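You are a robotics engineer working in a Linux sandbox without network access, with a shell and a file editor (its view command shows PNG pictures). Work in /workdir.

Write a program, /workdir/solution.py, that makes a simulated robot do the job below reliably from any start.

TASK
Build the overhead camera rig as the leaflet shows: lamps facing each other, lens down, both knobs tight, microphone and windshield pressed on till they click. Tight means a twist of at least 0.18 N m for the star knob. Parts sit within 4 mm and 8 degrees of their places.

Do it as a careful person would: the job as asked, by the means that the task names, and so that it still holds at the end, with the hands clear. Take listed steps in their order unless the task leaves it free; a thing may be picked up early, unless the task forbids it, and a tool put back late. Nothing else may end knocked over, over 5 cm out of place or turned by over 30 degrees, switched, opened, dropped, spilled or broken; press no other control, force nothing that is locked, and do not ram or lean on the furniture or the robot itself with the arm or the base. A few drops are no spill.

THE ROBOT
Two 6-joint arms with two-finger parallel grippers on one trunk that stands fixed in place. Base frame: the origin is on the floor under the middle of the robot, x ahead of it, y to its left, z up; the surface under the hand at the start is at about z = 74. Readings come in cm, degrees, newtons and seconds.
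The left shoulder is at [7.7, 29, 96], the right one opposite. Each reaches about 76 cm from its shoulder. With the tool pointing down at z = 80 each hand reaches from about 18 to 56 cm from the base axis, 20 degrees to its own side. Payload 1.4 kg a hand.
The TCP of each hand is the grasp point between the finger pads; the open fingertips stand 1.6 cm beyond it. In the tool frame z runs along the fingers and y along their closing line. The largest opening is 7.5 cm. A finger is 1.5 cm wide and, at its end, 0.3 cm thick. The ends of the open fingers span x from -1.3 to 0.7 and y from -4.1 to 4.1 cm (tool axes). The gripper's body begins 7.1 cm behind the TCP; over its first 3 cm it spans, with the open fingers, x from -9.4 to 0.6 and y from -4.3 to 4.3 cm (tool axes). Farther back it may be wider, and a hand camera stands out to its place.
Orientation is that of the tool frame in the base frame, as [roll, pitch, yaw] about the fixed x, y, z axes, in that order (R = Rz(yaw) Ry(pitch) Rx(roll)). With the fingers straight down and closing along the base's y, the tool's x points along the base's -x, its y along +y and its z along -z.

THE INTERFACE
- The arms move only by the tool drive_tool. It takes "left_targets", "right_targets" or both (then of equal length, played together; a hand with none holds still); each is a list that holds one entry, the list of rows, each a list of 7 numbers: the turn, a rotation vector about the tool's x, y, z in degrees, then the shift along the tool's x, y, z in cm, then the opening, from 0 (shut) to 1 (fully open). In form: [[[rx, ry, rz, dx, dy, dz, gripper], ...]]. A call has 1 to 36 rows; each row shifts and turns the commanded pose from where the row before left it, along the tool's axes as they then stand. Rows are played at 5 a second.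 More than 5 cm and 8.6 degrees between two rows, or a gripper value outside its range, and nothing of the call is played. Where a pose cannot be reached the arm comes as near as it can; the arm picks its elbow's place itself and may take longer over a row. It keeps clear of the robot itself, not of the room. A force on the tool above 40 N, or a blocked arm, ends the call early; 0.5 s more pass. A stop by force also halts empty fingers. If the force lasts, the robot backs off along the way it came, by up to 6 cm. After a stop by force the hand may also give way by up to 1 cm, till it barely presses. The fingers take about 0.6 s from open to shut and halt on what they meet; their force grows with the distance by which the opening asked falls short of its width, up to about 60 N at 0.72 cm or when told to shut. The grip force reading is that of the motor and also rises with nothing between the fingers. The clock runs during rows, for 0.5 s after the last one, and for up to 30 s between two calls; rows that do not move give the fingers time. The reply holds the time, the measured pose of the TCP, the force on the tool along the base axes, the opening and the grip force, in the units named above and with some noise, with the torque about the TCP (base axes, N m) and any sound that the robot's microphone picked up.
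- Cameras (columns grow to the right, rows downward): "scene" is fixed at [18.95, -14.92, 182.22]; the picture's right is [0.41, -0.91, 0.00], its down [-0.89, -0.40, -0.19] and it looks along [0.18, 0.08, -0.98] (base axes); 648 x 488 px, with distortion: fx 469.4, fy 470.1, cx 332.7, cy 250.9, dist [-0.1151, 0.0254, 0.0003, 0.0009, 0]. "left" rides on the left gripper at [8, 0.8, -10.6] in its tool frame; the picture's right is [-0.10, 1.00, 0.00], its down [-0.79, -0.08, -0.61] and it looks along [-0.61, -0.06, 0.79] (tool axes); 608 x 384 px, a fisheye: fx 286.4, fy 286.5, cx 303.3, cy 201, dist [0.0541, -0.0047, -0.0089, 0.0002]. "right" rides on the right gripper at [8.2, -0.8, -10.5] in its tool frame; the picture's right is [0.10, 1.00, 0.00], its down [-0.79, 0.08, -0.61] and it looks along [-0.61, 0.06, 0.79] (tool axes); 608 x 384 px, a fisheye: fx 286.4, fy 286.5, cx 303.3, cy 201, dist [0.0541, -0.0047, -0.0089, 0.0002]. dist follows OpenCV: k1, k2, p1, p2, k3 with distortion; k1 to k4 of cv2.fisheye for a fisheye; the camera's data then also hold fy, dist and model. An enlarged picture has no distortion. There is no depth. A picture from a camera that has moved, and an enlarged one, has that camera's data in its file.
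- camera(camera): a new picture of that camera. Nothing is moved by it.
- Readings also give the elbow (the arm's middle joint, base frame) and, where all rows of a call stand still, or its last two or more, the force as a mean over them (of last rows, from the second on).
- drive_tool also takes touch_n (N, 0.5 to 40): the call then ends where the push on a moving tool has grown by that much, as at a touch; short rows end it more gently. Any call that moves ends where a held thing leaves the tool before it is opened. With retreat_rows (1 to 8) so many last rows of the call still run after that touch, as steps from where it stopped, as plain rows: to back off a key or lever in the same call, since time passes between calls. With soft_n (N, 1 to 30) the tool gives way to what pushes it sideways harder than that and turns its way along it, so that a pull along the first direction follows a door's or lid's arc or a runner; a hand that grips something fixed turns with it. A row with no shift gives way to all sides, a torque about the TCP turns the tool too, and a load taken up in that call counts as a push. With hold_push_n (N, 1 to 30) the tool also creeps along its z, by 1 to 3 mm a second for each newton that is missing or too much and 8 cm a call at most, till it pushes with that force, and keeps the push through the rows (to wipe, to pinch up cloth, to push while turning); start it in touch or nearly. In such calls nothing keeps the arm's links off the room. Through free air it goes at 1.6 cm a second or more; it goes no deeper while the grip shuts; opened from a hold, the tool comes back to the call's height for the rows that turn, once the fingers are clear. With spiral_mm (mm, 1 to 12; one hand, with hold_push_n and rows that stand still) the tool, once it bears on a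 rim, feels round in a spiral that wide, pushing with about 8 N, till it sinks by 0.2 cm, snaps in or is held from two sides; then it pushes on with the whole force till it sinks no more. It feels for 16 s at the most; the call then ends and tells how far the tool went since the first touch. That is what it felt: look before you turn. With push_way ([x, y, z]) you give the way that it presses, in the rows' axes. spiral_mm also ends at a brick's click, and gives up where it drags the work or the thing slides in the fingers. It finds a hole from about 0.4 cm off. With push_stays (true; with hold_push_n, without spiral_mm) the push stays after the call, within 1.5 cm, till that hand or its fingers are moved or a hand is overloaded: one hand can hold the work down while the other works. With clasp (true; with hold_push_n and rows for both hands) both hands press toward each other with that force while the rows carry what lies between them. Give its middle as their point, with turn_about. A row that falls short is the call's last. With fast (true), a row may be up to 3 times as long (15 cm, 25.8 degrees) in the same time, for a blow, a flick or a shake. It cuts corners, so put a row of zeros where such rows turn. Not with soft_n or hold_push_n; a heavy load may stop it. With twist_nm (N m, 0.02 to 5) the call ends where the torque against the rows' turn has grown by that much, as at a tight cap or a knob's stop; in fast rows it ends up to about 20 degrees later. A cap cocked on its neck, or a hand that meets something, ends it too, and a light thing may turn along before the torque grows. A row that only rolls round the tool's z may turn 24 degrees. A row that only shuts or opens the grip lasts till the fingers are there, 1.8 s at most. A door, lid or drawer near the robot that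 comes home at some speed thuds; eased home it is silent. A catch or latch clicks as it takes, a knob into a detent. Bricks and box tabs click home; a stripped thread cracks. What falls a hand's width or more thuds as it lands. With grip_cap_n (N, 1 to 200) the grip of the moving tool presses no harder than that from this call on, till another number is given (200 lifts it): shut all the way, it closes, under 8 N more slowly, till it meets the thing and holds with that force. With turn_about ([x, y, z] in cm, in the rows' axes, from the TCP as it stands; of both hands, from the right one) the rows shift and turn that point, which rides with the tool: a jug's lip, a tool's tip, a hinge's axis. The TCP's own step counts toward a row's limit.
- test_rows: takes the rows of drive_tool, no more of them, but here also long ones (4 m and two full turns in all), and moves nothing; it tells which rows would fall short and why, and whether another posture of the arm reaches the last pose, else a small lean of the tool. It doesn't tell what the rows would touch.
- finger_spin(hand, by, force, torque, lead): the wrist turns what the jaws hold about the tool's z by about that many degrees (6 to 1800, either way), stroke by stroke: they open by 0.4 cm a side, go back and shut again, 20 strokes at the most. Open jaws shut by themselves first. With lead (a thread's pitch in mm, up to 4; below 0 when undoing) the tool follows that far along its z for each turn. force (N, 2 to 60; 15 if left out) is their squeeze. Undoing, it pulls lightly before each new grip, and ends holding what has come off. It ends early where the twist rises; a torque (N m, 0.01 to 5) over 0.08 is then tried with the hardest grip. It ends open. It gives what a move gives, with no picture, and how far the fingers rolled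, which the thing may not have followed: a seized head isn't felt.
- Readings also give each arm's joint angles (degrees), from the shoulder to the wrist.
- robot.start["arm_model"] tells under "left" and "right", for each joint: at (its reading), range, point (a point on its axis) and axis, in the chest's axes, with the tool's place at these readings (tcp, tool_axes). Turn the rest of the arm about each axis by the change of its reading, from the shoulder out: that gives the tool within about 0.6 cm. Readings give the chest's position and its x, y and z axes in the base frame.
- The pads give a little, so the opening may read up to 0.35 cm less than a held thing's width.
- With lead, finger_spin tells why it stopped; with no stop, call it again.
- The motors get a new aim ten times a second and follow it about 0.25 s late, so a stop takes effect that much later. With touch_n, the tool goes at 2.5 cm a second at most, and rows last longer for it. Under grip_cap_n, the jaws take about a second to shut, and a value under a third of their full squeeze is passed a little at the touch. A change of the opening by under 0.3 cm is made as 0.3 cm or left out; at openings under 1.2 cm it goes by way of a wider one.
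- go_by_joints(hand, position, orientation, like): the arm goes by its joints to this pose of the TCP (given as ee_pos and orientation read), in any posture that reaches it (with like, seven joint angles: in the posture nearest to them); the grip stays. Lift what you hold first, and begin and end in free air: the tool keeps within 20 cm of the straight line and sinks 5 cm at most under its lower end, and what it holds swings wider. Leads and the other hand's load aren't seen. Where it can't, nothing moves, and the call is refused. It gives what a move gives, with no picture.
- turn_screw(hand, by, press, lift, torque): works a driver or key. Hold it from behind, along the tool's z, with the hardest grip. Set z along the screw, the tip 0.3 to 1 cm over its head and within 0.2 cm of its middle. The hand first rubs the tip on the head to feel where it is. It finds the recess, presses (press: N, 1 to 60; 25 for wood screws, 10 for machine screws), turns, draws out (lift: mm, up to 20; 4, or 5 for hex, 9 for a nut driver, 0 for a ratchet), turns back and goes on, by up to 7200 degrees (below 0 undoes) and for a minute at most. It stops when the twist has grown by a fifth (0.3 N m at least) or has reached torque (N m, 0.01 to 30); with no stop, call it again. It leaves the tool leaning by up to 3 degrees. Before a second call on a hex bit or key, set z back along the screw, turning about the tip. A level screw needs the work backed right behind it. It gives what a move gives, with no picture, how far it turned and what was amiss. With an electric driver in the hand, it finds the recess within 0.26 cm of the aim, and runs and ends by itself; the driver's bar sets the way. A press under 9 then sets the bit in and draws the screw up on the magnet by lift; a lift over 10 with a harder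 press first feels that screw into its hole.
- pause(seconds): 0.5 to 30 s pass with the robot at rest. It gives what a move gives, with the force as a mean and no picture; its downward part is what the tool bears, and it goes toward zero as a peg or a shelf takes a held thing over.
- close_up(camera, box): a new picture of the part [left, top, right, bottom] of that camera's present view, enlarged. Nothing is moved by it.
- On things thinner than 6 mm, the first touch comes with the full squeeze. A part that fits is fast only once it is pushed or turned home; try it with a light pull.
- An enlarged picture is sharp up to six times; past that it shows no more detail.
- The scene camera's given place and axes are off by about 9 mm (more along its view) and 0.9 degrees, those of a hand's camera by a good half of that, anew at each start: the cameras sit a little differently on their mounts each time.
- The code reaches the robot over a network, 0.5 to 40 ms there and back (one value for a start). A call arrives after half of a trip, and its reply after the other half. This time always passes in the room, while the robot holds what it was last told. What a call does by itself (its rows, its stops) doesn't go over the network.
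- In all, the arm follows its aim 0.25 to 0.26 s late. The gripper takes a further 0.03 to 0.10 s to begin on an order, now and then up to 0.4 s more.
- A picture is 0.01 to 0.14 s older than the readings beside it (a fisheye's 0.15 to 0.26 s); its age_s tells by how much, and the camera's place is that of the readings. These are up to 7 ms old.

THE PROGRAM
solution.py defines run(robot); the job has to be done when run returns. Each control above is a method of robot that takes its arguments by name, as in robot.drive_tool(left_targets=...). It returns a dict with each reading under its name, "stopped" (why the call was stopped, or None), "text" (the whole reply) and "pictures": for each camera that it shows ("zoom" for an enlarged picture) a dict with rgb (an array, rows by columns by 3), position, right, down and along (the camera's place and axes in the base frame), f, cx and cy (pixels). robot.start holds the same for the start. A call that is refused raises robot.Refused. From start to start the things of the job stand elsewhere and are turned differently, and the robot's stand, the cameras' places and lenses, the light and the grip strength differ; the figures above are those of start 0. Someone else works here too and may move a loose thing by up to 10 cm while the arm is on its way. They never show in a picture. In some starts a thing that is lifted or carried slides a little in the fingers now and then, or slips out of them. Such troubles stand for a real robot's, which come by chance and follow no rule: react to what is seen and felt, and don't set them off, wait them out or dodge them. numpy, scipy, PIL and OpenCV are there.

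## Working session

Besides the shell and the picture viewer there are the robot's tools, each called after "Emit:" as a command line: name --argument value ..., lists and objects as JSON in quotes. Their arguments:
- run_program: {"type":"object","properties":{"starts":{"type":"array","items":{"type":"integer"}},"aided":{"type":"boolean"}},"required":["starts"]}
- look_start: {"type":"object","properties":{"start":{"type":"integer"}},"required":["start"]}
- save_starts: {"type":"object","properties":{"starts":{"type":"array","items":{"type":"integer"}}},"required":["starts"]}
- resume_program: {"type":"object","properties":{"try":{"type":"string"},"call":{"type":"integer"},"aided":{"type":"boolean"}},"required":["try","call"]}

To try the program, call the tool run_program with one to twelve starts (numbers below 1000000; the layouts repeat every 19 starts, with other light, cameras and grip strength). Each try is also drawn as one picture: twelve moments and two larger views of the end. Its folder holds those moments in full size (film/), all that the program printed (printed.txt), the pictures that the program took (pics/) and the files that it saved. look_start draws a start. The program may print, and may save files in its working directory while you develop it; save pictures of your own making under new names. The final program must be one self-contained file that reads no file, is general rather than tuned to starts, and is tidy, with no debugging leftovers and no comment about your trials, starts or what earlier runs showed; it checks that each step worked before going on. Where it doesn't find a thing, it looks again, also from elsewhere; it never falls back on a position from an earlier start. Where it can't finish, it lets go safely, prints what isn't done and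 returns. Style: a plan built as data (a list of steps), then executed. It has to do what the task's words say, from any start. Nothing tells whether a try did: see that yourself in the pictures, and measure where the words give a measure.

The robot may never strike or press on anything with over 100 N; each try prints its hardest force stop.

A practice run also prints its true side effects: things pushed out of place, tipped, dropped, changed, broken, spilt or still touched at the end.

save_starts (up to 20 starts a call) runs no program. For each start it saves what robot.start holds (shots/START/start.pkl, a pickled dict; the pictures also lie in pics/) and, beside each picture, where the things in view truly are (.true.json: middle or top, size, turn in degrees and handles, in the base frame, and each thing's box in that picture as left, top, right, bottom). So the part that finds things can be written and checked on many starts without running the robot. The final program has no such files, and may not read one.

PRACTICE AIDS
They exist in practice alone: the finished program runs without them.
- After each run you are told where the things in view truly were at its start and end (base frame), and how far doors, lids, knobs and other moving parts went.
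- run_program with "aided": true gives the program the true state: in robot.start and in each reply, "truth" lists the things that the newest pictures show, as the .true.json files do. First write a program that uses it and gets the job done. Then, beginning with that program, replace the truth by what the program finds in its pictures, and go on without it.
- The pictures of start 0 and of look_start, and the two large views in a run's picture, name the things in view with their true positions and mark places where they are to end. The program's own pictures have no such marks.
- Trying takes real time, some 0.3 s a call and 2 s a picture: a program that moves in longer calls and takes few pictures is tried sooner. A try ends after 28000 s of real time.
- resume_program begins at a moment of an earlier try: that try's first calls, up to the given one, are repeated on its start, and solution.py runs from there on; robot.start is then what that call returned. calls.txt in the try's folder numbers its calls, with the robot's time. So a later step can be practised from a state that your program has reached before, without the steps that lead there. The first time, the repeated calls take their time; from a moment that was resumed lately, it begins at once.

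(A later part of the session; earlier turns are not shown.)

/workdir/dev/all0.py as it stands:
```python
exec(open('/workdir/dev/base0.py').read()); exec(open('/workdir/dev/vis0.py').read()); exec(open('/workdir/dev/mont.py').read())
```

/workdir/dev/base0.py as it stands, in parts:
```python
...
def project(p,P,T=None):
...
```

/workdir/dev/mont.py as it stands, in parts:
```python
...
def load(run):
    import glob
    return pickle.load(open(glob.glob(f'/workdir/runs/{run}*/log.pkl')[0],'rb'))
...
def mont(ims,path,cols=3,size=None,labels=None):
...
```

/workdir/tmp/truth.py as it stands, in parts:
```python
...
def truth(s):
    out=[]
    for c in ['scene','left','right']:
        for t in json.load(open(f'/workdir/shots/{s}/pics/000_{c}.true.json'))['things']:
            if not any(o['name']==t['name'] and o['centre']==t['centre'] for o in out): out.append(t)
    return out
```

```bash
cd /workdir; cat dev/vis0.py; cat dev/shapes0.py; cat dev/mont.py; cat tmp/truth.py
```

```text
from scipy.spatial import ConvexHull
COLOURS={'table':(135,175,148),'plate':(78,78,80),'black':(38,38,38),'pink':(225,150,135),'red':(160,45,42),
 'yellow':(185,150,25),'white':(205,203,195),'screen':(14,15,22),'wood':(175,135,80),'brass':(170,135,45),'grey':(105,103,105),
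 'blue':(45,85,175),'orange':(205,115,35),'led':(130,120,70),'steel':None,'hole':None,'finger':(35,35,35),'any':None}
NAMES=list(COLOURS)
MIX=np.array([[1/3,1/3,1/3],[1.5,-1.5,0],[-.5,-.5,1]],np.float32)
def features(rgb): return np.asarray(rgb,np.float32)@MIX.T
TINT=np.array([features(c) if c else [np.nan]*3 for c in COLOURS.values()])
def box(x,y,z,r=0):
    x,y=[(-a/2,a/2) if np.isscalar(a) else a for a in (x,y)]
    P=np.array([[i,j,k] for i in x for j in y for k in z],float)
    if not r: return P
    S=np.sign(P-P.mean(0)); D=np.array([[1,0,0],[0,1,0],[0,0,1],[.866,.5,0],[.5,.866,0],[.866,0,.5],[.5,0,.866],[0,.866,.5],[0,.5,.866],[.577,.577,.577]])
    return ((P-r*S)[:,None]+r*S[:,None]*D).reshape(-1,3)
def lathe(prof,at=(0,0),n=24,phase=0):
    a=np.arange(n)*2*np.pi/n+phase
    return np.vstack([np.c_[at[0]+r*np.cos(a),at[1]+r*np.sin(a),np.full(n,z)] for r,z in prof])
def taper(prof,at=(0,0)): return lathe([(w/np.sqrt(2),z) for w,z in prof],at,4,np.pi/4)
def frame(outer,inner,z,at=(0,0)):
    (X,Y),(x,y)=np.array(outer)/2,np.array(inner)/2
    out=[box((-X,-x),(-Y,Y),z),box((x,X),(-Y,Y),z),box((-X,X),(y,Y),z),box((-X,X),(-Y,-y),z)]
    return [b+[at[0],at[1],0] for b in out]
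class Model:
    def __init__(s,solids):
        s.V=np.vstack([p for p,m in solids]); s.part=np.repeat(np.arange(len(solids)),[len(p) for p,m in solids]); E=[];N=[];planes=[];s.first=[];mat=[];k=0
        for P,m in solids:
            h=ConvexHull(P); eq=h.equations
            s.first.append(sum(map(len,planes))); planes.append(eq[np.unique(eq.round(4)+0.,axis=0,return_index=True)[1]]); mat.append(NAMES.index(m))
            for i,nb in enumerate(h.neighbors):
                for c,j in enumerate(nb):
                    if j>i and eq[i,:3]@eq[j,:3]<.9999: E.append(np.delete(h.simplices[i],c)+k); N.append([eq[i,:3],eq[j,:3]])
            k+=len(P)
        s.E=np.array(E); s.N=np.array(N); s.crease=(s.N[:,0]*s.N[:,1]).sum(1)<.77
        s.owner=np.repeat(np.arange(len(planes)),[len(p) for p in planes]); s.planes=np.vstack(planes); s.mat=np.array(mat)
        s.mid=(s.V.min(0)+s.V.max(0))/2; s.radius=np.linalg.norm(s.V-s.mid,axis=1).max()
    def cast(s,o,D):
        den=D@s.planes[:,:3].T; t=-(s.planes[:,:3]@o+s.planes[:,3])/np.where(den==0,1e-12,den)
        tin=np.where(den<0,t,-1e9); a=np.maximum.reduceat(tin,s.first,axis=1); b=np.minimum.reduceat(np.where(den>=0,t,1e9),s.first,axis=1)
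        a=np.where((a<b)&(a>0),a,np.inf); k=a.argmin(1)
        face=np.where(s.owner==k[:,None],tin,-np.inf).argmax(1)
        return a[np.arange(len(D)),k],s.planes[face,:3],s.mat[k]
class Frame:
    def __init__(s,T,sigma=None,parent=None,model=None,use=True):
        s.T=T.copy(); s.T0=T.copy(); s.parent=parent; s.model=model; s.use=use
        s.sigma=None if sigma is None else np.array(sigma,float)
    def world(s): return s.T if s.parent is None else s.parent.world()@s.T
    def chain(s): return [s]+(s.parent.chain() if s.parent else [])
def cast(things,o,D):
    depth=np.full(len(D),np.inf); nrm=np.zeros((len(D),3)); mat=np.zeros(len(D),int); who=np.full(len(D),-1)
    for i,f in enumerate(things):
        W=f.world(); c=apply(W,f.model.mid)-o; al=D@c
        k=np.flatnonzero(c@c-al*al<f.model.radius**2)
        if not len(k): continue
        t,n,m=f.model.cast(apply(inv(W),o),D[k]@W[:3,:3]); near=t<depth[k]; k=k[near]
        depth[k]=t[near]; nrm[k]=n[near]@W[:3,:3].T; mat[k]=m[near]; who[k]=i
    return depth,nrm,mat,who
def unit(v): return v/(np.linalg.norm(v,axis=-1,keepdims=True)+1e-12)
class View:
    def __init__(s,pic,frame):
        s.pic=pic; s.frame=frame; s.F=features(cv2.GaussianBlur(pic['rgb'].astype(np.float32),(0,0),.8)); s.f=pic['f']
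    def px(s,P): return project(s.pic,P,s.frame.world())
    def samples(s,f,things,gap=6):
        m=f.model; W=f.world(); C=s.frame.world(); o=C[:3,3]; V=apply(W,m.V)
        front=((apply(inv(W),o)-m.V[m.E[:,0]])[:,None]*m.N).sum(2)>0
        E=m.E[(front[:,0]!=front[:,1])|(m.crease&front.all(1))]
        A,B=V[E[:,0]],V[E[:,1]]
        L=np.linalg.norm(unit(A-o)-unit(B-o),axis=1)*s.f/gap
        n=np.minimum(np.floor(L+(np.arange(len(L))*.618)%1),150).astype(int)
        e=np.repeat(np.arange(len(E)),n); t=(np.arange(len(e))-np.repeat(np.cumsum(n)-n,n)+.5)/n[e]
        P=A[e]+(B-A)[e]*t[:,None]; tang=unit(B-A)[e]
        uv=s.px(P); H,Wd=s.F.shape[:2]
        ok=(unit(P-o)@C[:3,2]>.3)&(uv>4).all(1)&(uv[:,0]<Wd-5)&(uv[:,1]<H-5)
        e,t,P,tang,uv=e[ok],t[ok],P[ok],tang[ok],uv[ok]
        d=np.linalg.norm(P-o,axis=1); D=(P-o)/d[:,None]; side=unit(np.cross(D,tang)); eps=.004/d[:,None]
        da,na,ma,wa=cast(things,o,unit(D+side*eps)); db,nb,mb,wb=cast(things,o,unit(D-side*eps))
        ok=(np.maximum(da,db)>d-.05)&((ma!=mb)|((na*nb).sum(1)<.85)|(np.abs(np.minimum(da,1e3)-np.minimum(db,1e3))>.25))
        tuv=unit(s.px(P+tang*.01)-uv); nuv=np.c_[-tuv[:,1],tuv[:,0]]
        nuv*=np.sign(((s.px(P+side*.01)-uv)*nuv).sum(1))[:,None]
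        return dict(e=E[e[ok]],t=t[ok],p=apply(inv(W),P[ok]),uv=uv[ok],n=nuv[ok],ma=ma[ok],mb=mb[ok])
    def profile(s,S,R):
        k=np.arange(-R-1,R+2); tang=np.c_[S['n'][:,1],-S['n'][:,0]]
        xy=(S['uv'][:,None]+k[:,None]*S['n'][:,None]).astype(np.float32)
        prof=sum(cv2.remap(s.F,(xy+(tang*a)[:,None]).astype(np.float32),None,cv2.INTER_LINEAR,borderMode=cv2.BORDER_REPLICATE) for a in(-2,0,2))/3
        G=(prof[:,2:]-prof[:,:-2])/(prof[...,0].mean(1)+20)[:,None,None]
        a,b=TINT[S['ma']],TINT[S['mb']]; want=a-b; size=np.linalg.norm(want,axis=1)/((a[:,0]+b[:,0])/2+20)
        known=size>.3
        sc=np.where(known[:,None],(G*unit(np.nan_to_num(want))[:,None]).sum(2),np.linalg.norm(G,axis=2))
        return sc,np.where(known,size,0)
    def match(s,S,R):
        sc,size=s.profile(S,R); k=np.arange(-R,R+1)
        peak=np.zeros(sc.shape,bool); peak[:,1:-1]=(sc[:,1:-1]>=sc[:,:-2])&(sc[:,1:-1]>sc[:,2:])
        j=np.where(peak,sc*np.exp(-(k/R)**2),-1).argmax(1).clip(1,2*R-1); i=np.arange(len(j))
        a,b,c=sc[i,j-1],sc[i,j],sc[i,j+1]
        off=k[j]+np.clip(.5*(a-c)/np.minimum(a-2*b+c,-1e-6),-.5,.5)
        w=np.clip((b-.02)/(.06+.08*size),0,1)*peak[i,j]*np.where(size>0,1,.5)
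        return off,w
def rows_for(v,f,S,free):
    P=apply(f.world(),S['p']); uv=v.px(P)
    g=np.stack([((v.px(P+d*1e-3)-uv)*S['n']).sum(1)*1e3 for d in np.eye(3)],1)
    J=np.zeros((len(P),6*len(free)))
    for i,a in enumerate(free):
        sign=(a in f.chain())-(a in v.frame.chain())
        if sign:
            W=a.world(); gl=g@W[:3,:3]
            J[:,6*i:6*i+6]=sign*np.c_[gl,np.radians(np.cross(apply(inv(W),P),gl))]
    return ((S['goal']-uv)*S['n']).sum(1),J,g
def delta(A,B):
    D=inv(A)@B; return np.r_[D[:3,3],rotvec(D[:3,:3])]
def step(d): return pose(d[:3],rot(d[3:]))
def fit(jobs,free,radii=(12,6,3,3),shape=None):
    """jobs: (view, things). shape: (params dict, names, builder(params)->{frame: solids})"""
    for R in radii:
        obs=[]
        for v,things in jobs:
            for f in things:
                if not f.use: continue
                S=v.samples(f,things)
                if len(S['t'])<1: continue
                off,S['w']=v.match(S,R); S['goal']=S['uv']+S['n']*off[:,None]; obs.append((v,f,S))
        if shape:
            par,names,build=shape; V0={f:np.vstack([p for p,m in so]) for f,so in build(par).items()}
            dV=[{f:(np.vstack([p for p,m in so])-V0[f])/1e-3 for f,so in build({**par,n:par[n]+1e-3}).items()} for n in names]
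        ns=len(shape[1]) if shape else 0
        for it in range(4):
            n=6*len(free); H=np.zeros((n+ns,n+ns)); b=np.zeros(n+ns); c=max(R/2/1.6**it,.7)
            for v,f,S in obs:
                r,J,g=rows_for(v,f,S,free)
                if shape:
                    lerp=lambda V:V[S['e'][:,0]]*(1-S['t'][:,None])+V[S['e'][:,1]]*S['t'][:,None]
                    S['dp']=[lerp(d[f]) if f in d else 0*S['p'] for d in dV]
                    J=np.c_[J,np.stack([((g@f.world()[:3,:3])*d).sum(1) for d in S['dp']],1)]
                w=S['w']/(1+(r/c)**2)**2/c**2*.3; S['r']=r
                H+=J.T@(J*w[:,None]); b+=J.T@(r*w)
            for i,a in enumerate(free):
                k=np.arange(6*i,6*i+6); H[k,k]+=1/a.sigma**2; b[k]-=delta(a.T0,a.T)/a.sigma**2
            k=np.arange(n,n+ns); H[k,k]+=1/.1**2
            d=np.linalg.solve(H,b)
            for i,a in enumerate(free): a.T=a.T@step(d[6*i:6*i+6])
            if shape:
                for j,nm in enumerate(names):
                    par[nm]+=d[n+j]
                    for v,f,S in obs: S['p']=S['p']+S['dp'][j]*d[n+j]
        if shape:
            for f,so in build(par).items(): f.model=Model(so)
    return obs,np.sqrt(np.diag(np.linalg.inv(H)))
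def draw(v,things,g=.6,k=1,obs=None):
    im=(255*(v.pic['rgb']/255.)**g).astype(np.uint8); im=cv2.resize(im,None,fx=k,fy=k,interpolation=cv2.INTER_CUBIC)
    for f in things:
        S=v.samples(f,things,gap=4/k)
        if not len(S['t']): continue
        off,w=v.match(S,3)
        for p,o,ww in zip(S['uv'],off,w):
            cv2.circle(im,tuple(((p+.5)*k*16-8).astype(int)),14,(0,60,255) if abs(o)<1 and ww>.2 else (255,0,0),-1,cv2.LINE_AA,4)
    return im
def rays(p,uv):
    x=(np.atleast_2d(uv)-[p['cx'],p['cy']])/[p['f'],p.get('fy',p['f'])]
    if p.get('model')=='fisheye':
        r=np.linalg.norm(x,axis=1)+1e-9; th=r.copy(); k=p['dist']
        for _ in range(8): th=r/(1+k[0]*th**2+k[1]*th**4+k[2]*th**6+k[3]*th**8)
        return np.c_[x*(np.sin(th)/r)[:,None],np.cos(th)]
    return unit(np.c_[x,np.ones(len(x))])
def onplane(p,T,uv,z):
    D=rays(p,uv)@T[:3,:3].T; return T[:3,3]+D*((z-T[2,3])/D[:,2])[:,None]
BASE=dict(h=1.4,r=.2,mx0=-6,mx1=4.5,my=8.5,mz=1.42,sx=1.6,sy=13,so=3.3,si=2.1,tx=-5.6,ty=12.1,tw=1.2,tw2=.8,tz1=2.1,tz2=2.4,px=6.7,py=-7,pr=.35,pr2=.2,pz1=2.,pz2=2.3)
def base_s(p):
    so=[(box(17,32,(0,p['h']),p['r']),'plate'),(box((p['mx0'],p['mx1']),2*p['my'],(1,p['mz'])),'pink')]
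    for s in(1,-1):
        so+=[(b,'black') for b in frame((p['so'],)*2,(p['si'],)*2,(p['h'],5.4),(p['sx'],s*p['sy']))]
        so+=[(taper([(p['tw'],p['h']),(p['tw'],p['tz1']),(p['tw2'],p['tz2'])],(p['tx'],s*p['ty'])),'steel')]
    so+=[(lathe([(p['pr'],p['h']),(p['pr'],p['pz1']),(p['pr2'],p['pz2'])],(p['px'],p['py']),16),'brass')]
    return so
BASE.update(h=1.65,r=.2,mx0=-5.86,mx1=4.72,my=8.52,mz=1.66,sx=1.94,sy=13,so=3.16,si=2.08,tx=-5.5,ty=12,tw=1.2,tw2=.82,tz1=2.55,tz2=3.0,px=6.75,py=-7,pr=.35,pr2=.22,pz1=2.0,pz2=2.4)
FING=dict(z0=1.55,f0=.6,b0=-.8,i0=0,o0=.33,z1=-1.3,f1=.6,b1=-3.2,i1=.08,j1=.1,o1=.85,z2=-6.2,f2=.6,b2=-7,i2=.3,j2=.5,o2=2.5)
def finger_s(p,gap):
    sec=[np.array([[p['f0'],p['i0'],p['z0']],[p['f0'],p['o0'],p['z0']],[p['b0'],p['i0'],p['z0']],[p['b0'],p['o0'],p['z0']]])]
    for k in '12':
        sec.append(np.array([[p['f'+k],p['i'+k],p['z'+k]],[p['f'+k],p['o'+k],p['z'+k]],[p['b'+k],p['j'+k],p['z'+k]],[p['b'+k],p['o'+k],p['z'+k]]]))
    return [((np.vstack(sec[k:k+2])+[0,gap/2,0])*[1,s,1],'finger') for s in(1,-1) for k in(0,1)]
FING.update(z0=1.5,f0=.6,b0=-.7,i0=0,o0=.19,z1=-1.6,f1=.87,b1=-3.2,i1=0,j1=.07,o1=.66,z2=-6.2,f2=.95,b2=-7,i2=.28,j2=.33,o2=2.53)
def mirror(P): return [P,P*[-1,1,1]]
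PAR={};SHAPE={}
PAR['video lamp']=dict(fx=3.4,fy=3.4,fz=1.9,sr=.45,hw=5,y0=-1.2,y1=.6,hz=3.6,top=8,wx=2.22,wy=1.45,wz0=3.45,wz1=7.9,lx=1.92,ly=1.2,lz=7.8,fl=3.8,ex=2.1,e0=4,e1=7.6)
SHAPE['video lamp']=lambda p:[(box(p['fx'],p['fy'],(0,p['fz']),.06),'black'),(lathe([(p['sr'],p['fz']),(p['sr'],p['hz'])],n=12),'steel'),(box(p['hw'],(p['y0'],p['y1']),(p['hz'],p['top']),.15),'black'),
  (box(2*p['ex'],(p['y1']-.1,p['y1']+.02),(p['e0'],p['e1'])),'led'),(box(p['hw'],(p['y1'],p['wy']),(p['wz0'],p['fl'])),'black')]+[(b,'black') for b in mirror(box((p['wx'],p['hw']/2),(p['y1'],p['wy']),(p['fl'],p['wz1'])))+mirror(box((p['lx'],p['wx']),(p['ly'],p['wy']),(p['fl'],p['lz'])))]
PAR['microphone']=dict(fr=1.4,fz=1.05,cr=1.4,cz=1.3,sr=.65,r0=3.4,r1=3.8,rr=1.,hr=.7,hz=5.6,tr=.4)
SHAPE['microphone']=lambda p:[(lathe([(p['fr'],0),(p['fr'],p['fz'])]),'black'),(lathe([(p['sr'],p['fz']),(p['sr'],p['r0'])]),'black'),(lathe([(p['rr'],p['r0']),(p['rr'],p['r1'])]),'brass'),(lathe([(p['hr'],p['r1']),(p['hr'],p['hz']),(p['tr'],6)]),'grey')]
PAR['windshield']=dict(r0=1.35,z1=.25,r=1.5,z2=2.7,r3=1.2,z3=3.4,r4=.6,z4=3.75,hr=.7)
SHAPE['windshield']=lambda p:[(lathe([(p['r0'],0),(p['r'],p['z1']),(p['r'],p['z2']),(p['r3'],p['z3']),(p['r4'],p['z4']),(.1,3.8)]),'yellow'),(lathe([(p['hr'],-.01),(p['hr'],.1)]),'hole')]
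PAR['star knob']=dict(hr=.9,z0=.7,z1=1.8,lr=.5,lc=1.1,cr=1.28)
SHAPE['star knob']=lambda p:[(lathe([(p['hr'],0),(p['hr'],p['z0'])],n=16),'black'),(lathe([(p['cr'],p['z0']),(p['cr'],p['z1'])],n=18),'black')]+[(lathe([(p['lr'],p['z0']),(p['lr'],p['z1'])],(p['lc']*np.cos(a),p['lc']*np.sin(a)),12),'black') for a in np.arange(6)*np.pi/3]
PAR['little camera']=dict(x=5.8,y=4,z0=1,r=.45,sx=4.4,sy=2.8,lr=1.15,lx=0,top=3.78)
SHAPE['little camera']=lambda p:[(box(p['x'],p['y'],(p['z0'],p['top']),p['r']),'white'),(box(p['sx'],p['sy'],(3.6,p['top']+.02)),'screen'),(lathe([(p['lr'],0),(p['lr'],p['z0'])],(p['lx'],0)),'black')]
PAR['camera cradle']=dict(x=6.7,y=4.9,ix=6.05,iy=4.25,z0=.8,z1=1.1,wx=2.9,wy=2.9,wc=0,bx=4,by=3.4)
SHAPE['camera cradle']=lambda p:[(b,'red') for b in frame((p['x'],p['y']),(p['ix'],p['iy']),(p['z1'],2.4))+frame((p['x'],p['y']),(p['wx'],p['wy']),(p['z0'],p['z1']))+frame((p['bx'],p['by']),(p['wx'],p['wy']),(0,p['z0']))]
PAR['cross bar']=dict(w=2.4,z0=0,z1=.8,fx=6.4,fy=5.6,fz=1.,wx=4.4,wy=3.6,hx=13,hr=.4,l=14.6)
SHAPE['cross bar']=lambda p:[(b,'steel') for b in frame((p['fx'],p['fy']),(p['wx'],p['wy']),(0,p['fz']))+mirror(box((p['fx']/2,p['l']),p['w'],(p['z0'],p['z1'])))]+[(b,'hole') for b in mirror(lathe([(p['hr'],p['z1']-.1),(p['hr'],p['z1']+.005)],(p['hx'],0),16))]
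PAR['square post']=dict(w=2,h=15,r=.3,z=16.6,r2=.18)
SHAPE['square post']=lambda p:[(box(p['w'],p['w'],(0,p['h'])),'steel'),(lathe([(p['r'],p['h']),(p['r'],p['z']),(p['r2'],16.8)],n=12),'steel')]
PAR['post block']=dict(z=.6,c=3.3,o=4,i=2.3)
SHAPE['post block']=lambda p:[(box(11.6,5.6,(0,p['z'])),'wood')]+[(b,'wood') for s in(1,-1) for b in frame((p['o'],)*2,(p['i'],)*2,(p['z'],2.8),(s*p['c'],0))]
PAR['filter block']=dict(z=.6,c=3.3,ox=5.8,oy=2,ix=4.5,iy=.55)
SHAPE['filter block']=lambda p:[(box(12.4,4.4,(0,p['z'])),'wood')]+[(b,'wood') for s in(1,-1) for b in frame((p['ox'],p['oy']),(p['ix'],p['iy']),(p['z'],2.2),(s*p['c'],0))]
def tpose(t):
    n=t['name']; c=np.array(t['centre'],float)
    if t['tilt']>45: return None
    return pose([c[0],c[1],t['foot_top_z'][0]])@rz(t['yaw'])
def silhouette(v,f,k=1):
    m=np.zeros(np.array(v.F.shape[:2])//k,np.uint8); uv=v.px(apply(f.world(),f.model.V))/k
    lab=f.model.part
    for i in range(lab.max()+1): cv2.fillConvexPoly(m,cv2.convexHull(uv[lab==i].astype(np.int32)),1)
    return m
def shift_to(v,f,R=120):
    F=v.F; ch=F[...,1:]/(F[...,:1]+10); fg=(ch[...,0]>-.17).astype(np.float32)
    k=4; fg=cv2.resize(fg,(F.shape[1]//k,F.shape[0]//k),interpolation=cv2.INTER_AREA)
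    s=silhouette(v,f,k); t=2*s.astype(np.float32)-cv2.dilate(s,np.ones((9,9)))
    sc=cv2.matchTemplate(cv2.copyMakeBorder(fg,*[R//k]*4,cv2.BORDER_CONSTANT),t,cv2.TM_CCORR); j=np.unravel_index(sc.argmax(),sc.shape); sh=(np.array(j[::-1])-R//k)*k
    c=v.px(apply(f.world(),f.model.mid))[0]; a,b=rays(v.pic,[c+sh,c]); v.frame.T=v.frame.T@pose(R=rot(np.degrees(np.cross(a,b))))
    return sc.max()/s.sum()

PAR['video lamp'].update(fz=1.9,sr=.5,y0=-1.25,y1=.6,hz=3.8,wx=2.2,wy=1.4,wz0=3.65,lx=1.85,ly=1.12,lz=7.65,fl=3.95,ex=2.2,e0=4.2,e1=7.7)
PAR['microphone']=dict(fr=1.4,fz=1.0,cr=1.,cz=1.3,sr=.7,r0=3.4,r1=3.8,rr=1.03,hr=.7,hz=5.7,tr=.48)
SHAPE['microphone']=lambda p:[(lathe([(p['fr'],0),(p['fr'],p['fz'])]),'black'),(lathe([(p['cr'],p['fz']),(p['sr'],p['cz'])]),'black'),(lathe([(p['sr'],p['fz']),(p['sr'],p['r0'])]),'black'),(lathe([(p['rr'],p['r0']),(p['rr'],p['r1'])]),'brass'),(lathe([(p['hr'],p['r1']),(p['hr'],p['hz']),(p['tr'],6)]),'grey')]
PAR['star knob']=dict(hr=.9,z0=.7,z1=1.8,lc=1.6,r1=1.53,a1=9,cr=1.3)
def knob_s(p):
    out=[(lathe([(p['hr'],0),(p['hr'],p['z0'])],n=16),'black')]
    for a in np.arange(3)*60:
        pts=[(r*np.cos(np.radians(a+b+c)),r*np.sin(np.radians(a+b+c)),z) for r,b in[(p['lc'],0),(p['r1'],p['a1']),(p['r1'],-p['a1']),(p['cr'],27),(p['cr'],-27)] for c in(0,180) for z in(p['z0'],p['z1'])]
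        out.append((np.array(pts),'black'))
    return out
SHAPE['star knob']=knob_s
import pickle, numpy as np, cv2, sys
from PIL import Image, ImageDraw
def load(run):
    import glob
    return pickle.load(open(glob.glob(f'/workdir/runs/{run}*/log.pkl')[0],'rb'))
def gam(a,g): return (255*(a/255.)**g).astype(np.uint8)
def mont(ims,path,cols=3,size=None,labels=None):
    size=size or (max(i.shape[1] for i in ims),max(i.shape[0] for i in ims))
    rows=(len(ims)+cols-1)//cols
    W=Image.new('RGB',(size[0]*cols,size[1]*rows))
    for i,a in enumerate(ims):
        im=Image.fromarray(a); k=min(size[0]/im.width,size[1]/im.height)
        if abs(k-1)>1e-3: im=im.resize((int(im.width*k),int(im.height*k)),Image.LANCZOS)
        if labels: ImageDraw.Draw(im).text((4,4),str(labels[i]),fill=(255,0,255))
        W.paste(im,(size[0]*(i%cols),size[1]*(i//cols)))
    W.save(path)
import json, glob
def truth(s):
    out=[]
    for c in ['scene','left','right']:
        for t in json.load(open(f'/workdir/shots/{s}/pics/000_{c}.true.json'))['things']:
            if not any(o['name']==t['name'] and o['centre']==t['centre'] for o in out): out.append(t)
    return out
```

View /workdir/start0/pics/000_scene.png

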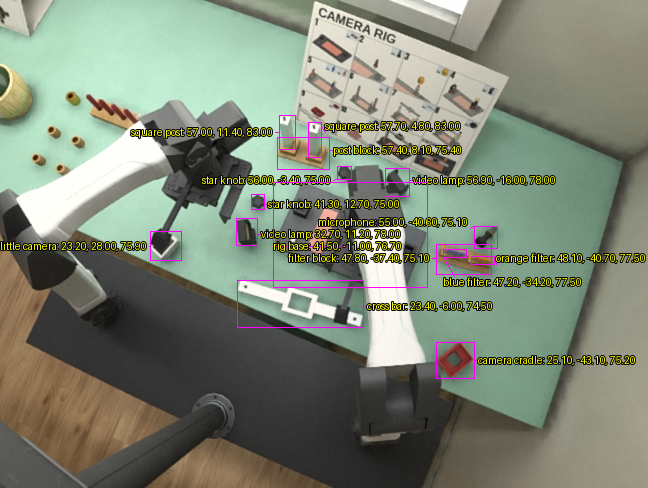

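```bash
cd /workdir; ls runs/*/ runs/*/pics | head -150; python -c "
import sys; sys.path.insert(0,'tmp')
from truth import truth
for t in truth(0): print(t)
"
```

```text
runs/002_start0/:
calls.txt
film
film.png
pics
printed.txt
solution.py

runs/002_start0/pics:
000_left.json
000_left.png
000_right.json
000_right.png
000_scene.json
000_scene.png
001_zoom.json
001_zoom.png
002_zoom.json
002_zoom.png
003_zoom.json
003_zoom.png
004_zoom.json
004_zoom.png
005_zoom.json
005_zoom.png

runs/003_start0/:
calls.txt
film
film.png
pics
printed.txt
solution.py

runs/003_start0/pics:
000_left.json
000_left.png
000_right.json
000_right.png
000_scene.json
000_scene.png
047_right.json
047_right.png
048_zoom.json
048_zoom.png
049_zoom.json
049_zoom.png
050_zoom.json
050_zoom.png

runs/004_start7/:
calls.txt
film
film.png
log.pkl
pics
printed.txt
solution.py

runs/004_start7/pics:
000_left.json
000_left.png
000_right.json
000_right.png
000_scene.json
000_scene.png
003_scene.json
003_scene.png
004_zoom.json
004_zoom.png
005_zoom.json
005_zoom.png
006_zoom.json
006_zoom.png
007_zoom.json
007_zoom.png
008_zoom.json
008_zoom.png
009_zoom.json
009_zoom.png
010_zoom.json
010_zoom.png
011_zoom.json
011_zoom.png
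012_zoom.json
012_zoom.png
013_zoom.json
013_zoom.png
014_zoom.json
014_zoom.png
015_zoom.json
015_zoom.png
016_zoom.json
016_zoom.png
017_zoom.json
017_zoom.png
018_zoom.json
018_zoom.png
019_zoom.json
019_zoom.png
020_zoom.json
020_zoom.png
021_zoom.json
021_zoom.png
022_zoom.json
022_zoom.png
024_zoom.json
024_zoom.png
025_right.json
025_right.png
028_zoom.json
028_zoom.png
030_zoom.json
030_zoom.png
033_zoom.json
033_zoom.png
034_right.json
034_right.png
036_zoom.json
036_zoom.png
039_zoom.json
039_zoom.png
041_zoom.json
041_zoom.png
042_right.json
042_right.png
044_zoom.json
044_zoom.png
047_zoom.json
047_zoom.png
049_zoom.json
049_zoom.png
050_right.json
050_right.png
052_zoom.json
052_zoom.png
055_zoom.json
055_zoom.png
057_zoom.json
057_zoom.png
058_right.json
058_right.png
060_zoom.json
060_zoom.png
063_zoom.json
063_zoom.png
066_zoom.json
066_zoom.png
067_left.json
067_left.png
{'name': 'square post', 'centre': [57.0, 11.4, 83.0], 'size': [2.0, 2.0, 16.8], 'yaw': -84.0, 'tilt': 0, 'foot_top_z': [74.6, 91.4], 'box': [279, 115, 295, 149]}
{'name': 'video lamp', 'centre': [32.7, 11.2, 78.0], 'size': [5.0, 3.4, 8.0], 'yaw': 32.0, 'tilt': 0, 'foot_top_z': [74.0, 82.0], 'box': [236, 218, 257, 245]}
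{'name': 'orange filter', 'centre': [48.1, -40.7, 77.5], 'size': [4.2, 0.3, 5.8], 'yaw': -82.0, 'tilt': 3, 'foot_top_z': [74.6, 80.4], 'box': [471, 256, 494, 264]}
{'name': 'square post', 'centre': [57.7, 4.8, 83.0], 'size': [2.0, 2.0, 16.8], 'yaw': -84.0, 'tilt': 0, 'foot_top_z': [74.6, 91.4], 'box': [308, 122, 321, 157]}
{'name': 'video lamp', 'centre': [56.9, -16.0, 78.0], 'size': [5.0, 3.4, 8.0], 'yaw': 56.0, 'tilt': 0, 'foot_top_z': [74.0, 82.0], 'box': [385, 168, 409, 196]}
{'name': 'blue filter', 'centre': [47.2, -34.2, 77.5], 'size': [4.2, 0.3, 5.8], 'yaw': -82.0, 'tilt': 3, 'foot_top_z': [74.6, 80.4], 'box': [443, 249, 466, 257]}
{'name': 'cross bar', 'centre': [23.4, -6.0, 74.5], 'size': [29.2, 5.6, 1.0], 'yaw': -83.0, 'tilt': 0, 'foot_top_z': [74.0, 75.0], 'box': [237, 280, 363, 327]}
{'name': 'camera cradle', 'centre': [25.1, -43.1, 75.2], 'size': [6.7, 4.9, 2.4], 'yaw': 150.0, 'tilt': 0, 'foot_top_z': [74.0, 76.4], 'box': [436, 342, 474, 378]}
{'name': 'little camera', 'centre': [23.2, 28.0, 75.9], 'size': [5.8, 4.0, 3.8], 'yaw': -18.0, 'tilt': 0, 'foot_top_z': [74.0, 77.8], 'box': [150, 231, 181, 260]}
{'name': 'star knob', 'centre': [41.3, 12.7, 75.0], 'size': [3.2, 2.8, 2.0], 'yaw': 179.0, 'tilt': 0, 'foot_top_z': [74.0, 76.0], 'box': [251, 194, 264, 209]}
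{'name': 'star knob', 'centre': [56.0, -3.4, 75.0], 'size': [3.2, 2.8, 2.0], 'yaw': 31.0, 'tilt': 0, 'foot_top_z': [74.0, 76.0], 'box': [337, 166, 351, 179]}
{'name': 'microphone', 'centre': [55.0, -40.6, 75.1], 'size': [2.8, 2.8, 6.0], 'yaw': -25.0, 'tilt': 97, 'foot_top_z': [73.4, 76.9], 'box': [474, 226, 497, 248]}
{'name': 'windshield', 'centre': [25.3, -28.1, 75.5], 'size': [3.0, 3.0, 3.8], 'yaw': -116.0, 'tilt': 90, 'foot_top_z': [74.0, 77.0]}
{'name': 'rig base', 'centre': [41.5, -11.0, 76.7], 'size': [32.0, 17.0, 5.4], 'yaw': -90.0, 'tilt': 0, 'foot_top_z': [74.0, 79.4], 'box': [273, 182, 427, 287]}
{'name': 'filter block', 'centre': [47.8, -37.4, 75.1], 'size': [12.4, 4.4, 2.2], 'yaw': -82.0, 'tilt': 0, 'foot_top_z': [74.0, 76.2], 'box': [436, 244, 491, 274]}
{'name': 'post block', 'centre': [57.4, 8.1, 75.4], 'size': [11.6, 5.6, 2.8], 'yaw': -84.0, 'tilt': 0, 'foot_top_z': [74.0, 76.8], 'box': [277, 137, 329, 169]}
```

```bash
cd /workdir; cat > tmp/leaf.py <<'E'
exec(open('dev/all0.py').read())
import sys; sys.path.insert(0,'tmp')
from truth import truth
ims=[]
for s in range(19):
    st=pickle.load(open(f'shots/{s}/start.pkl','rb')); p=st['pictures']['scene']
    b=[t for t in truth(s) if t['name']=='rig base'][0]['centre']
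    u,v=np.meshgrid(np.linspace(0,1,300),np.linspace(1,0,200))
    P=np.stack([b[0]+25+16*v,b[1]+30-50*u,74+24*v],-1).reshape(-1,3)
    uv=project(p,P).reshape(200,300,2).astype(np.float32)
    ims.append(cv2.remap(p['rgb'],uv,None,cv2.INTER_CUBIC))
mont(ims,'tmp/a.png',cols=5,labels=range(19))
E
python tmp/leaf.py
```

```text
Traceback (most recent call last):
  File "/workdir/tmp/leaf.py", line 7, in <module>
    b=[t for t in truth(s) if t['name']=='rig base'][0]['centre']
      ~~~~~~~~~~~~~~~~~~~~~~~~~~~~~~~~~~~~~~~~~~~~~~^^^
IndexError: list index out of range
```

View /workdir/tmp/a.png

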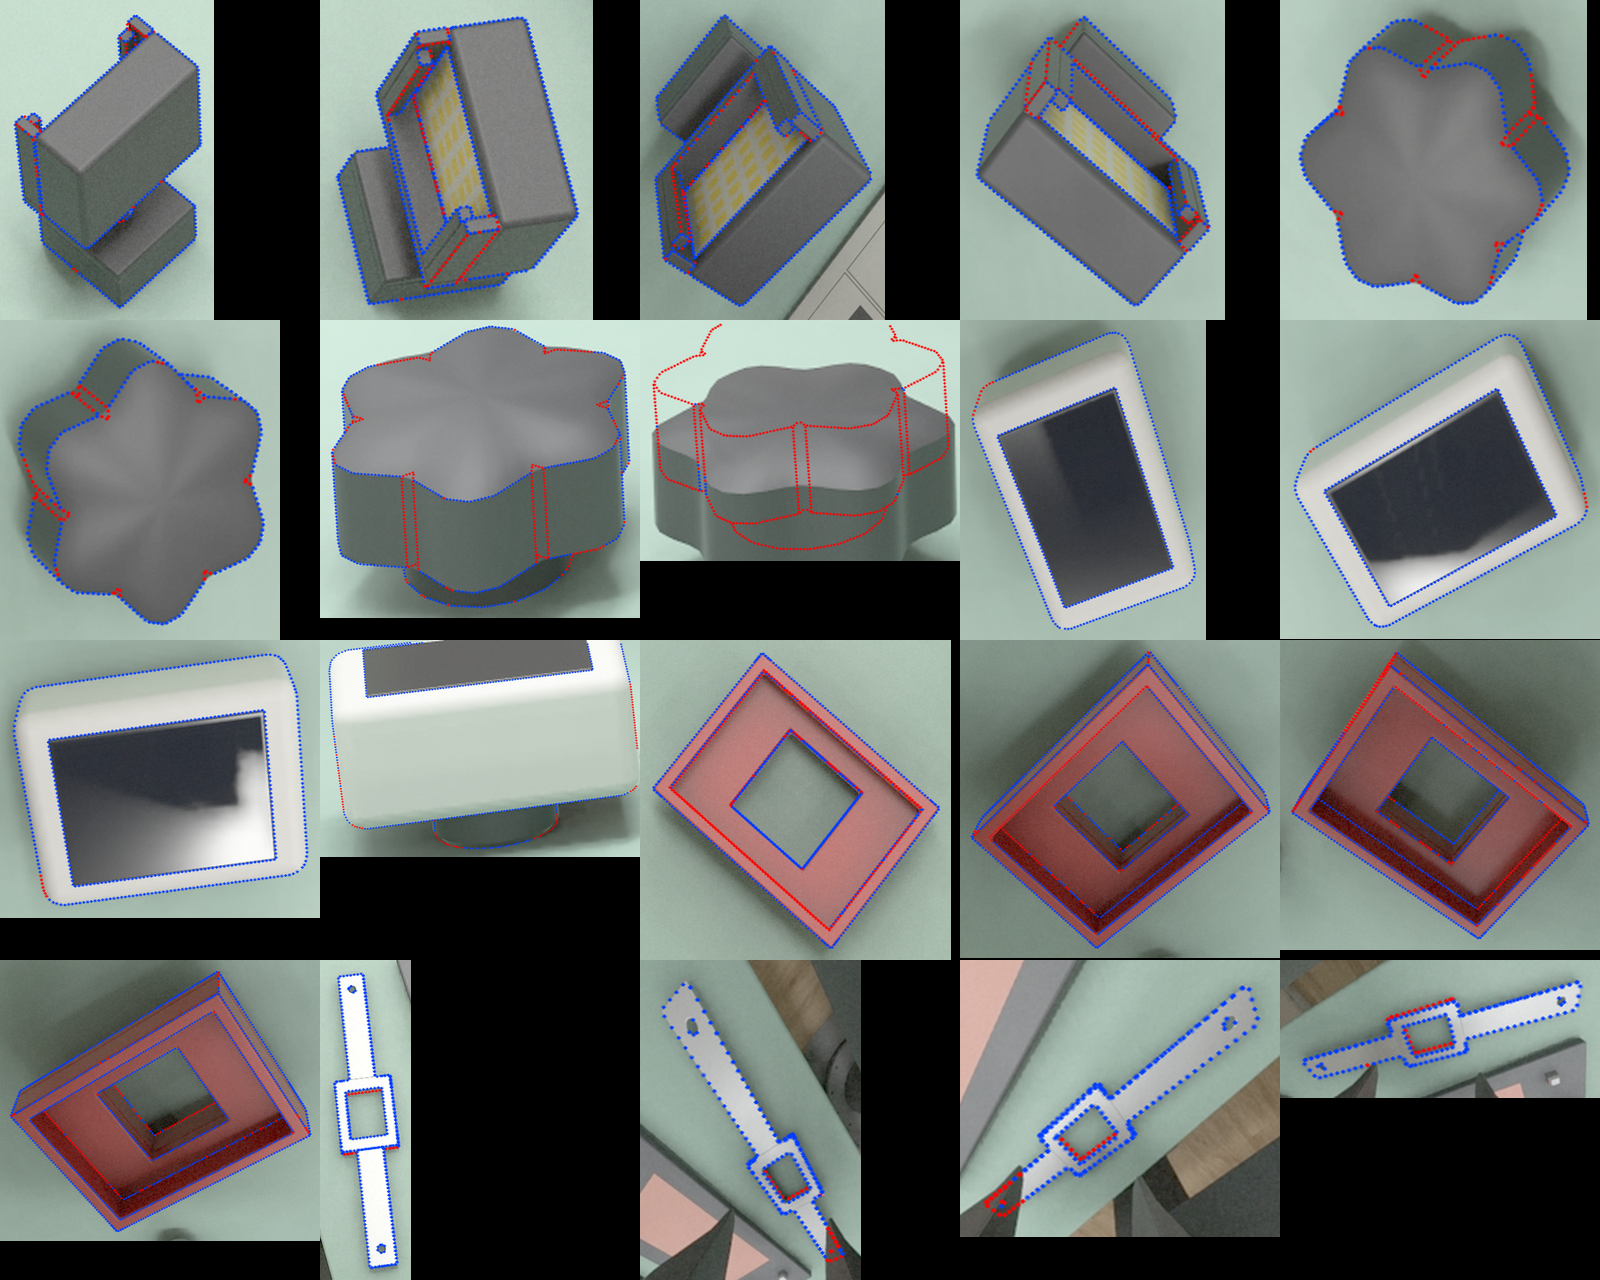

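View /workdir/runs/002_start0/pics/001_zoom.png

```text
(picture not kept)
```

```bash
cd /workdir; cat > tmp/leaf.py <<'E'
exec(open('dev/all0.py').read())
import sys; sys.path.insert(0,'tmp')
from truth import truth
ims=[];lab=[]
for s in range(19):
    st=pickle.load(open(f'shots/{s}/start.pkl','rb')); p=st['pictures']['scene']
    b=[t for t in truth(s) if t['name']=='rig base']
    print(s,len(truth(s)),b[0]['centre'] if b else None, np.round(p['position']))
    b=b[0]['centre'] if b else [46.5,-11]
    u,v=np.meshgrid(np.linspace(0,1,400),np.linspace(1,0,260))
    P=np.stack([b[0]+25+16*v,b[1]+30-50*u,74+24*v],-1).reshape(-1,3)
    uv=project(p,P).reshape(260,400,2).astype(np.float32)
    ims.append(cv2.remap(p['rgb'],uv,None,cv2.INTER_CUBIC));lab.append(s)
mont(ims,'tmp/a.png',cols=4,labels=lab)
E
python tmp/leaf.py
```

```text
0 16 [41.5, -11.0, 76.7] [ 19. -15. 182.]
1 16 [46.5, -6.0, 76.7] [ -4. -40. 160.]
2 16 [46.5, -21.0, 76.7] [ -6. -15. 210.]
3 16 [46.5, -1.0, 76.7] [  2. 137. 176.]
4 16 [41.5, -6.0, 76.7] [-49.  86. 212.]
5 16 None [  1.  -8. 181.]
6 16 [46.5, -16.0, 76.7] [-19. 103. 113.]
7 16 [41.5, -11.0, 76.7] [ 25. -37. 172.]
8 16 [46.5, -11.0, 76.7] [ -2.  78. 111.]
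9 16 [46.5, -1.0, 76.7] [-12.  98. 217.]
10 16 [46.5, -11.0, 76.7] [ 21. -42. 179.]
11 16 None [ 24.  57. 166.]
12 16 [46.5, -11.0, 76.7] [ 14.  59. 143.]
13 16 [46.5, -6.0, 76.7] [ 11. -51. 165.]
14 16 [41.5, -11.0, 76.7] [  6.  67. 194.]
15 16 [41.5, -1.0, 76.7] [  6.  -3. 182.]
16 16 None [  2.   4. 182.]
17 16 [51.5, -6.0, 76.7] [ 22.  62. 158.]
18 16 [56.5, -11.0, 76.7] [ 29.  68. 141.]
```

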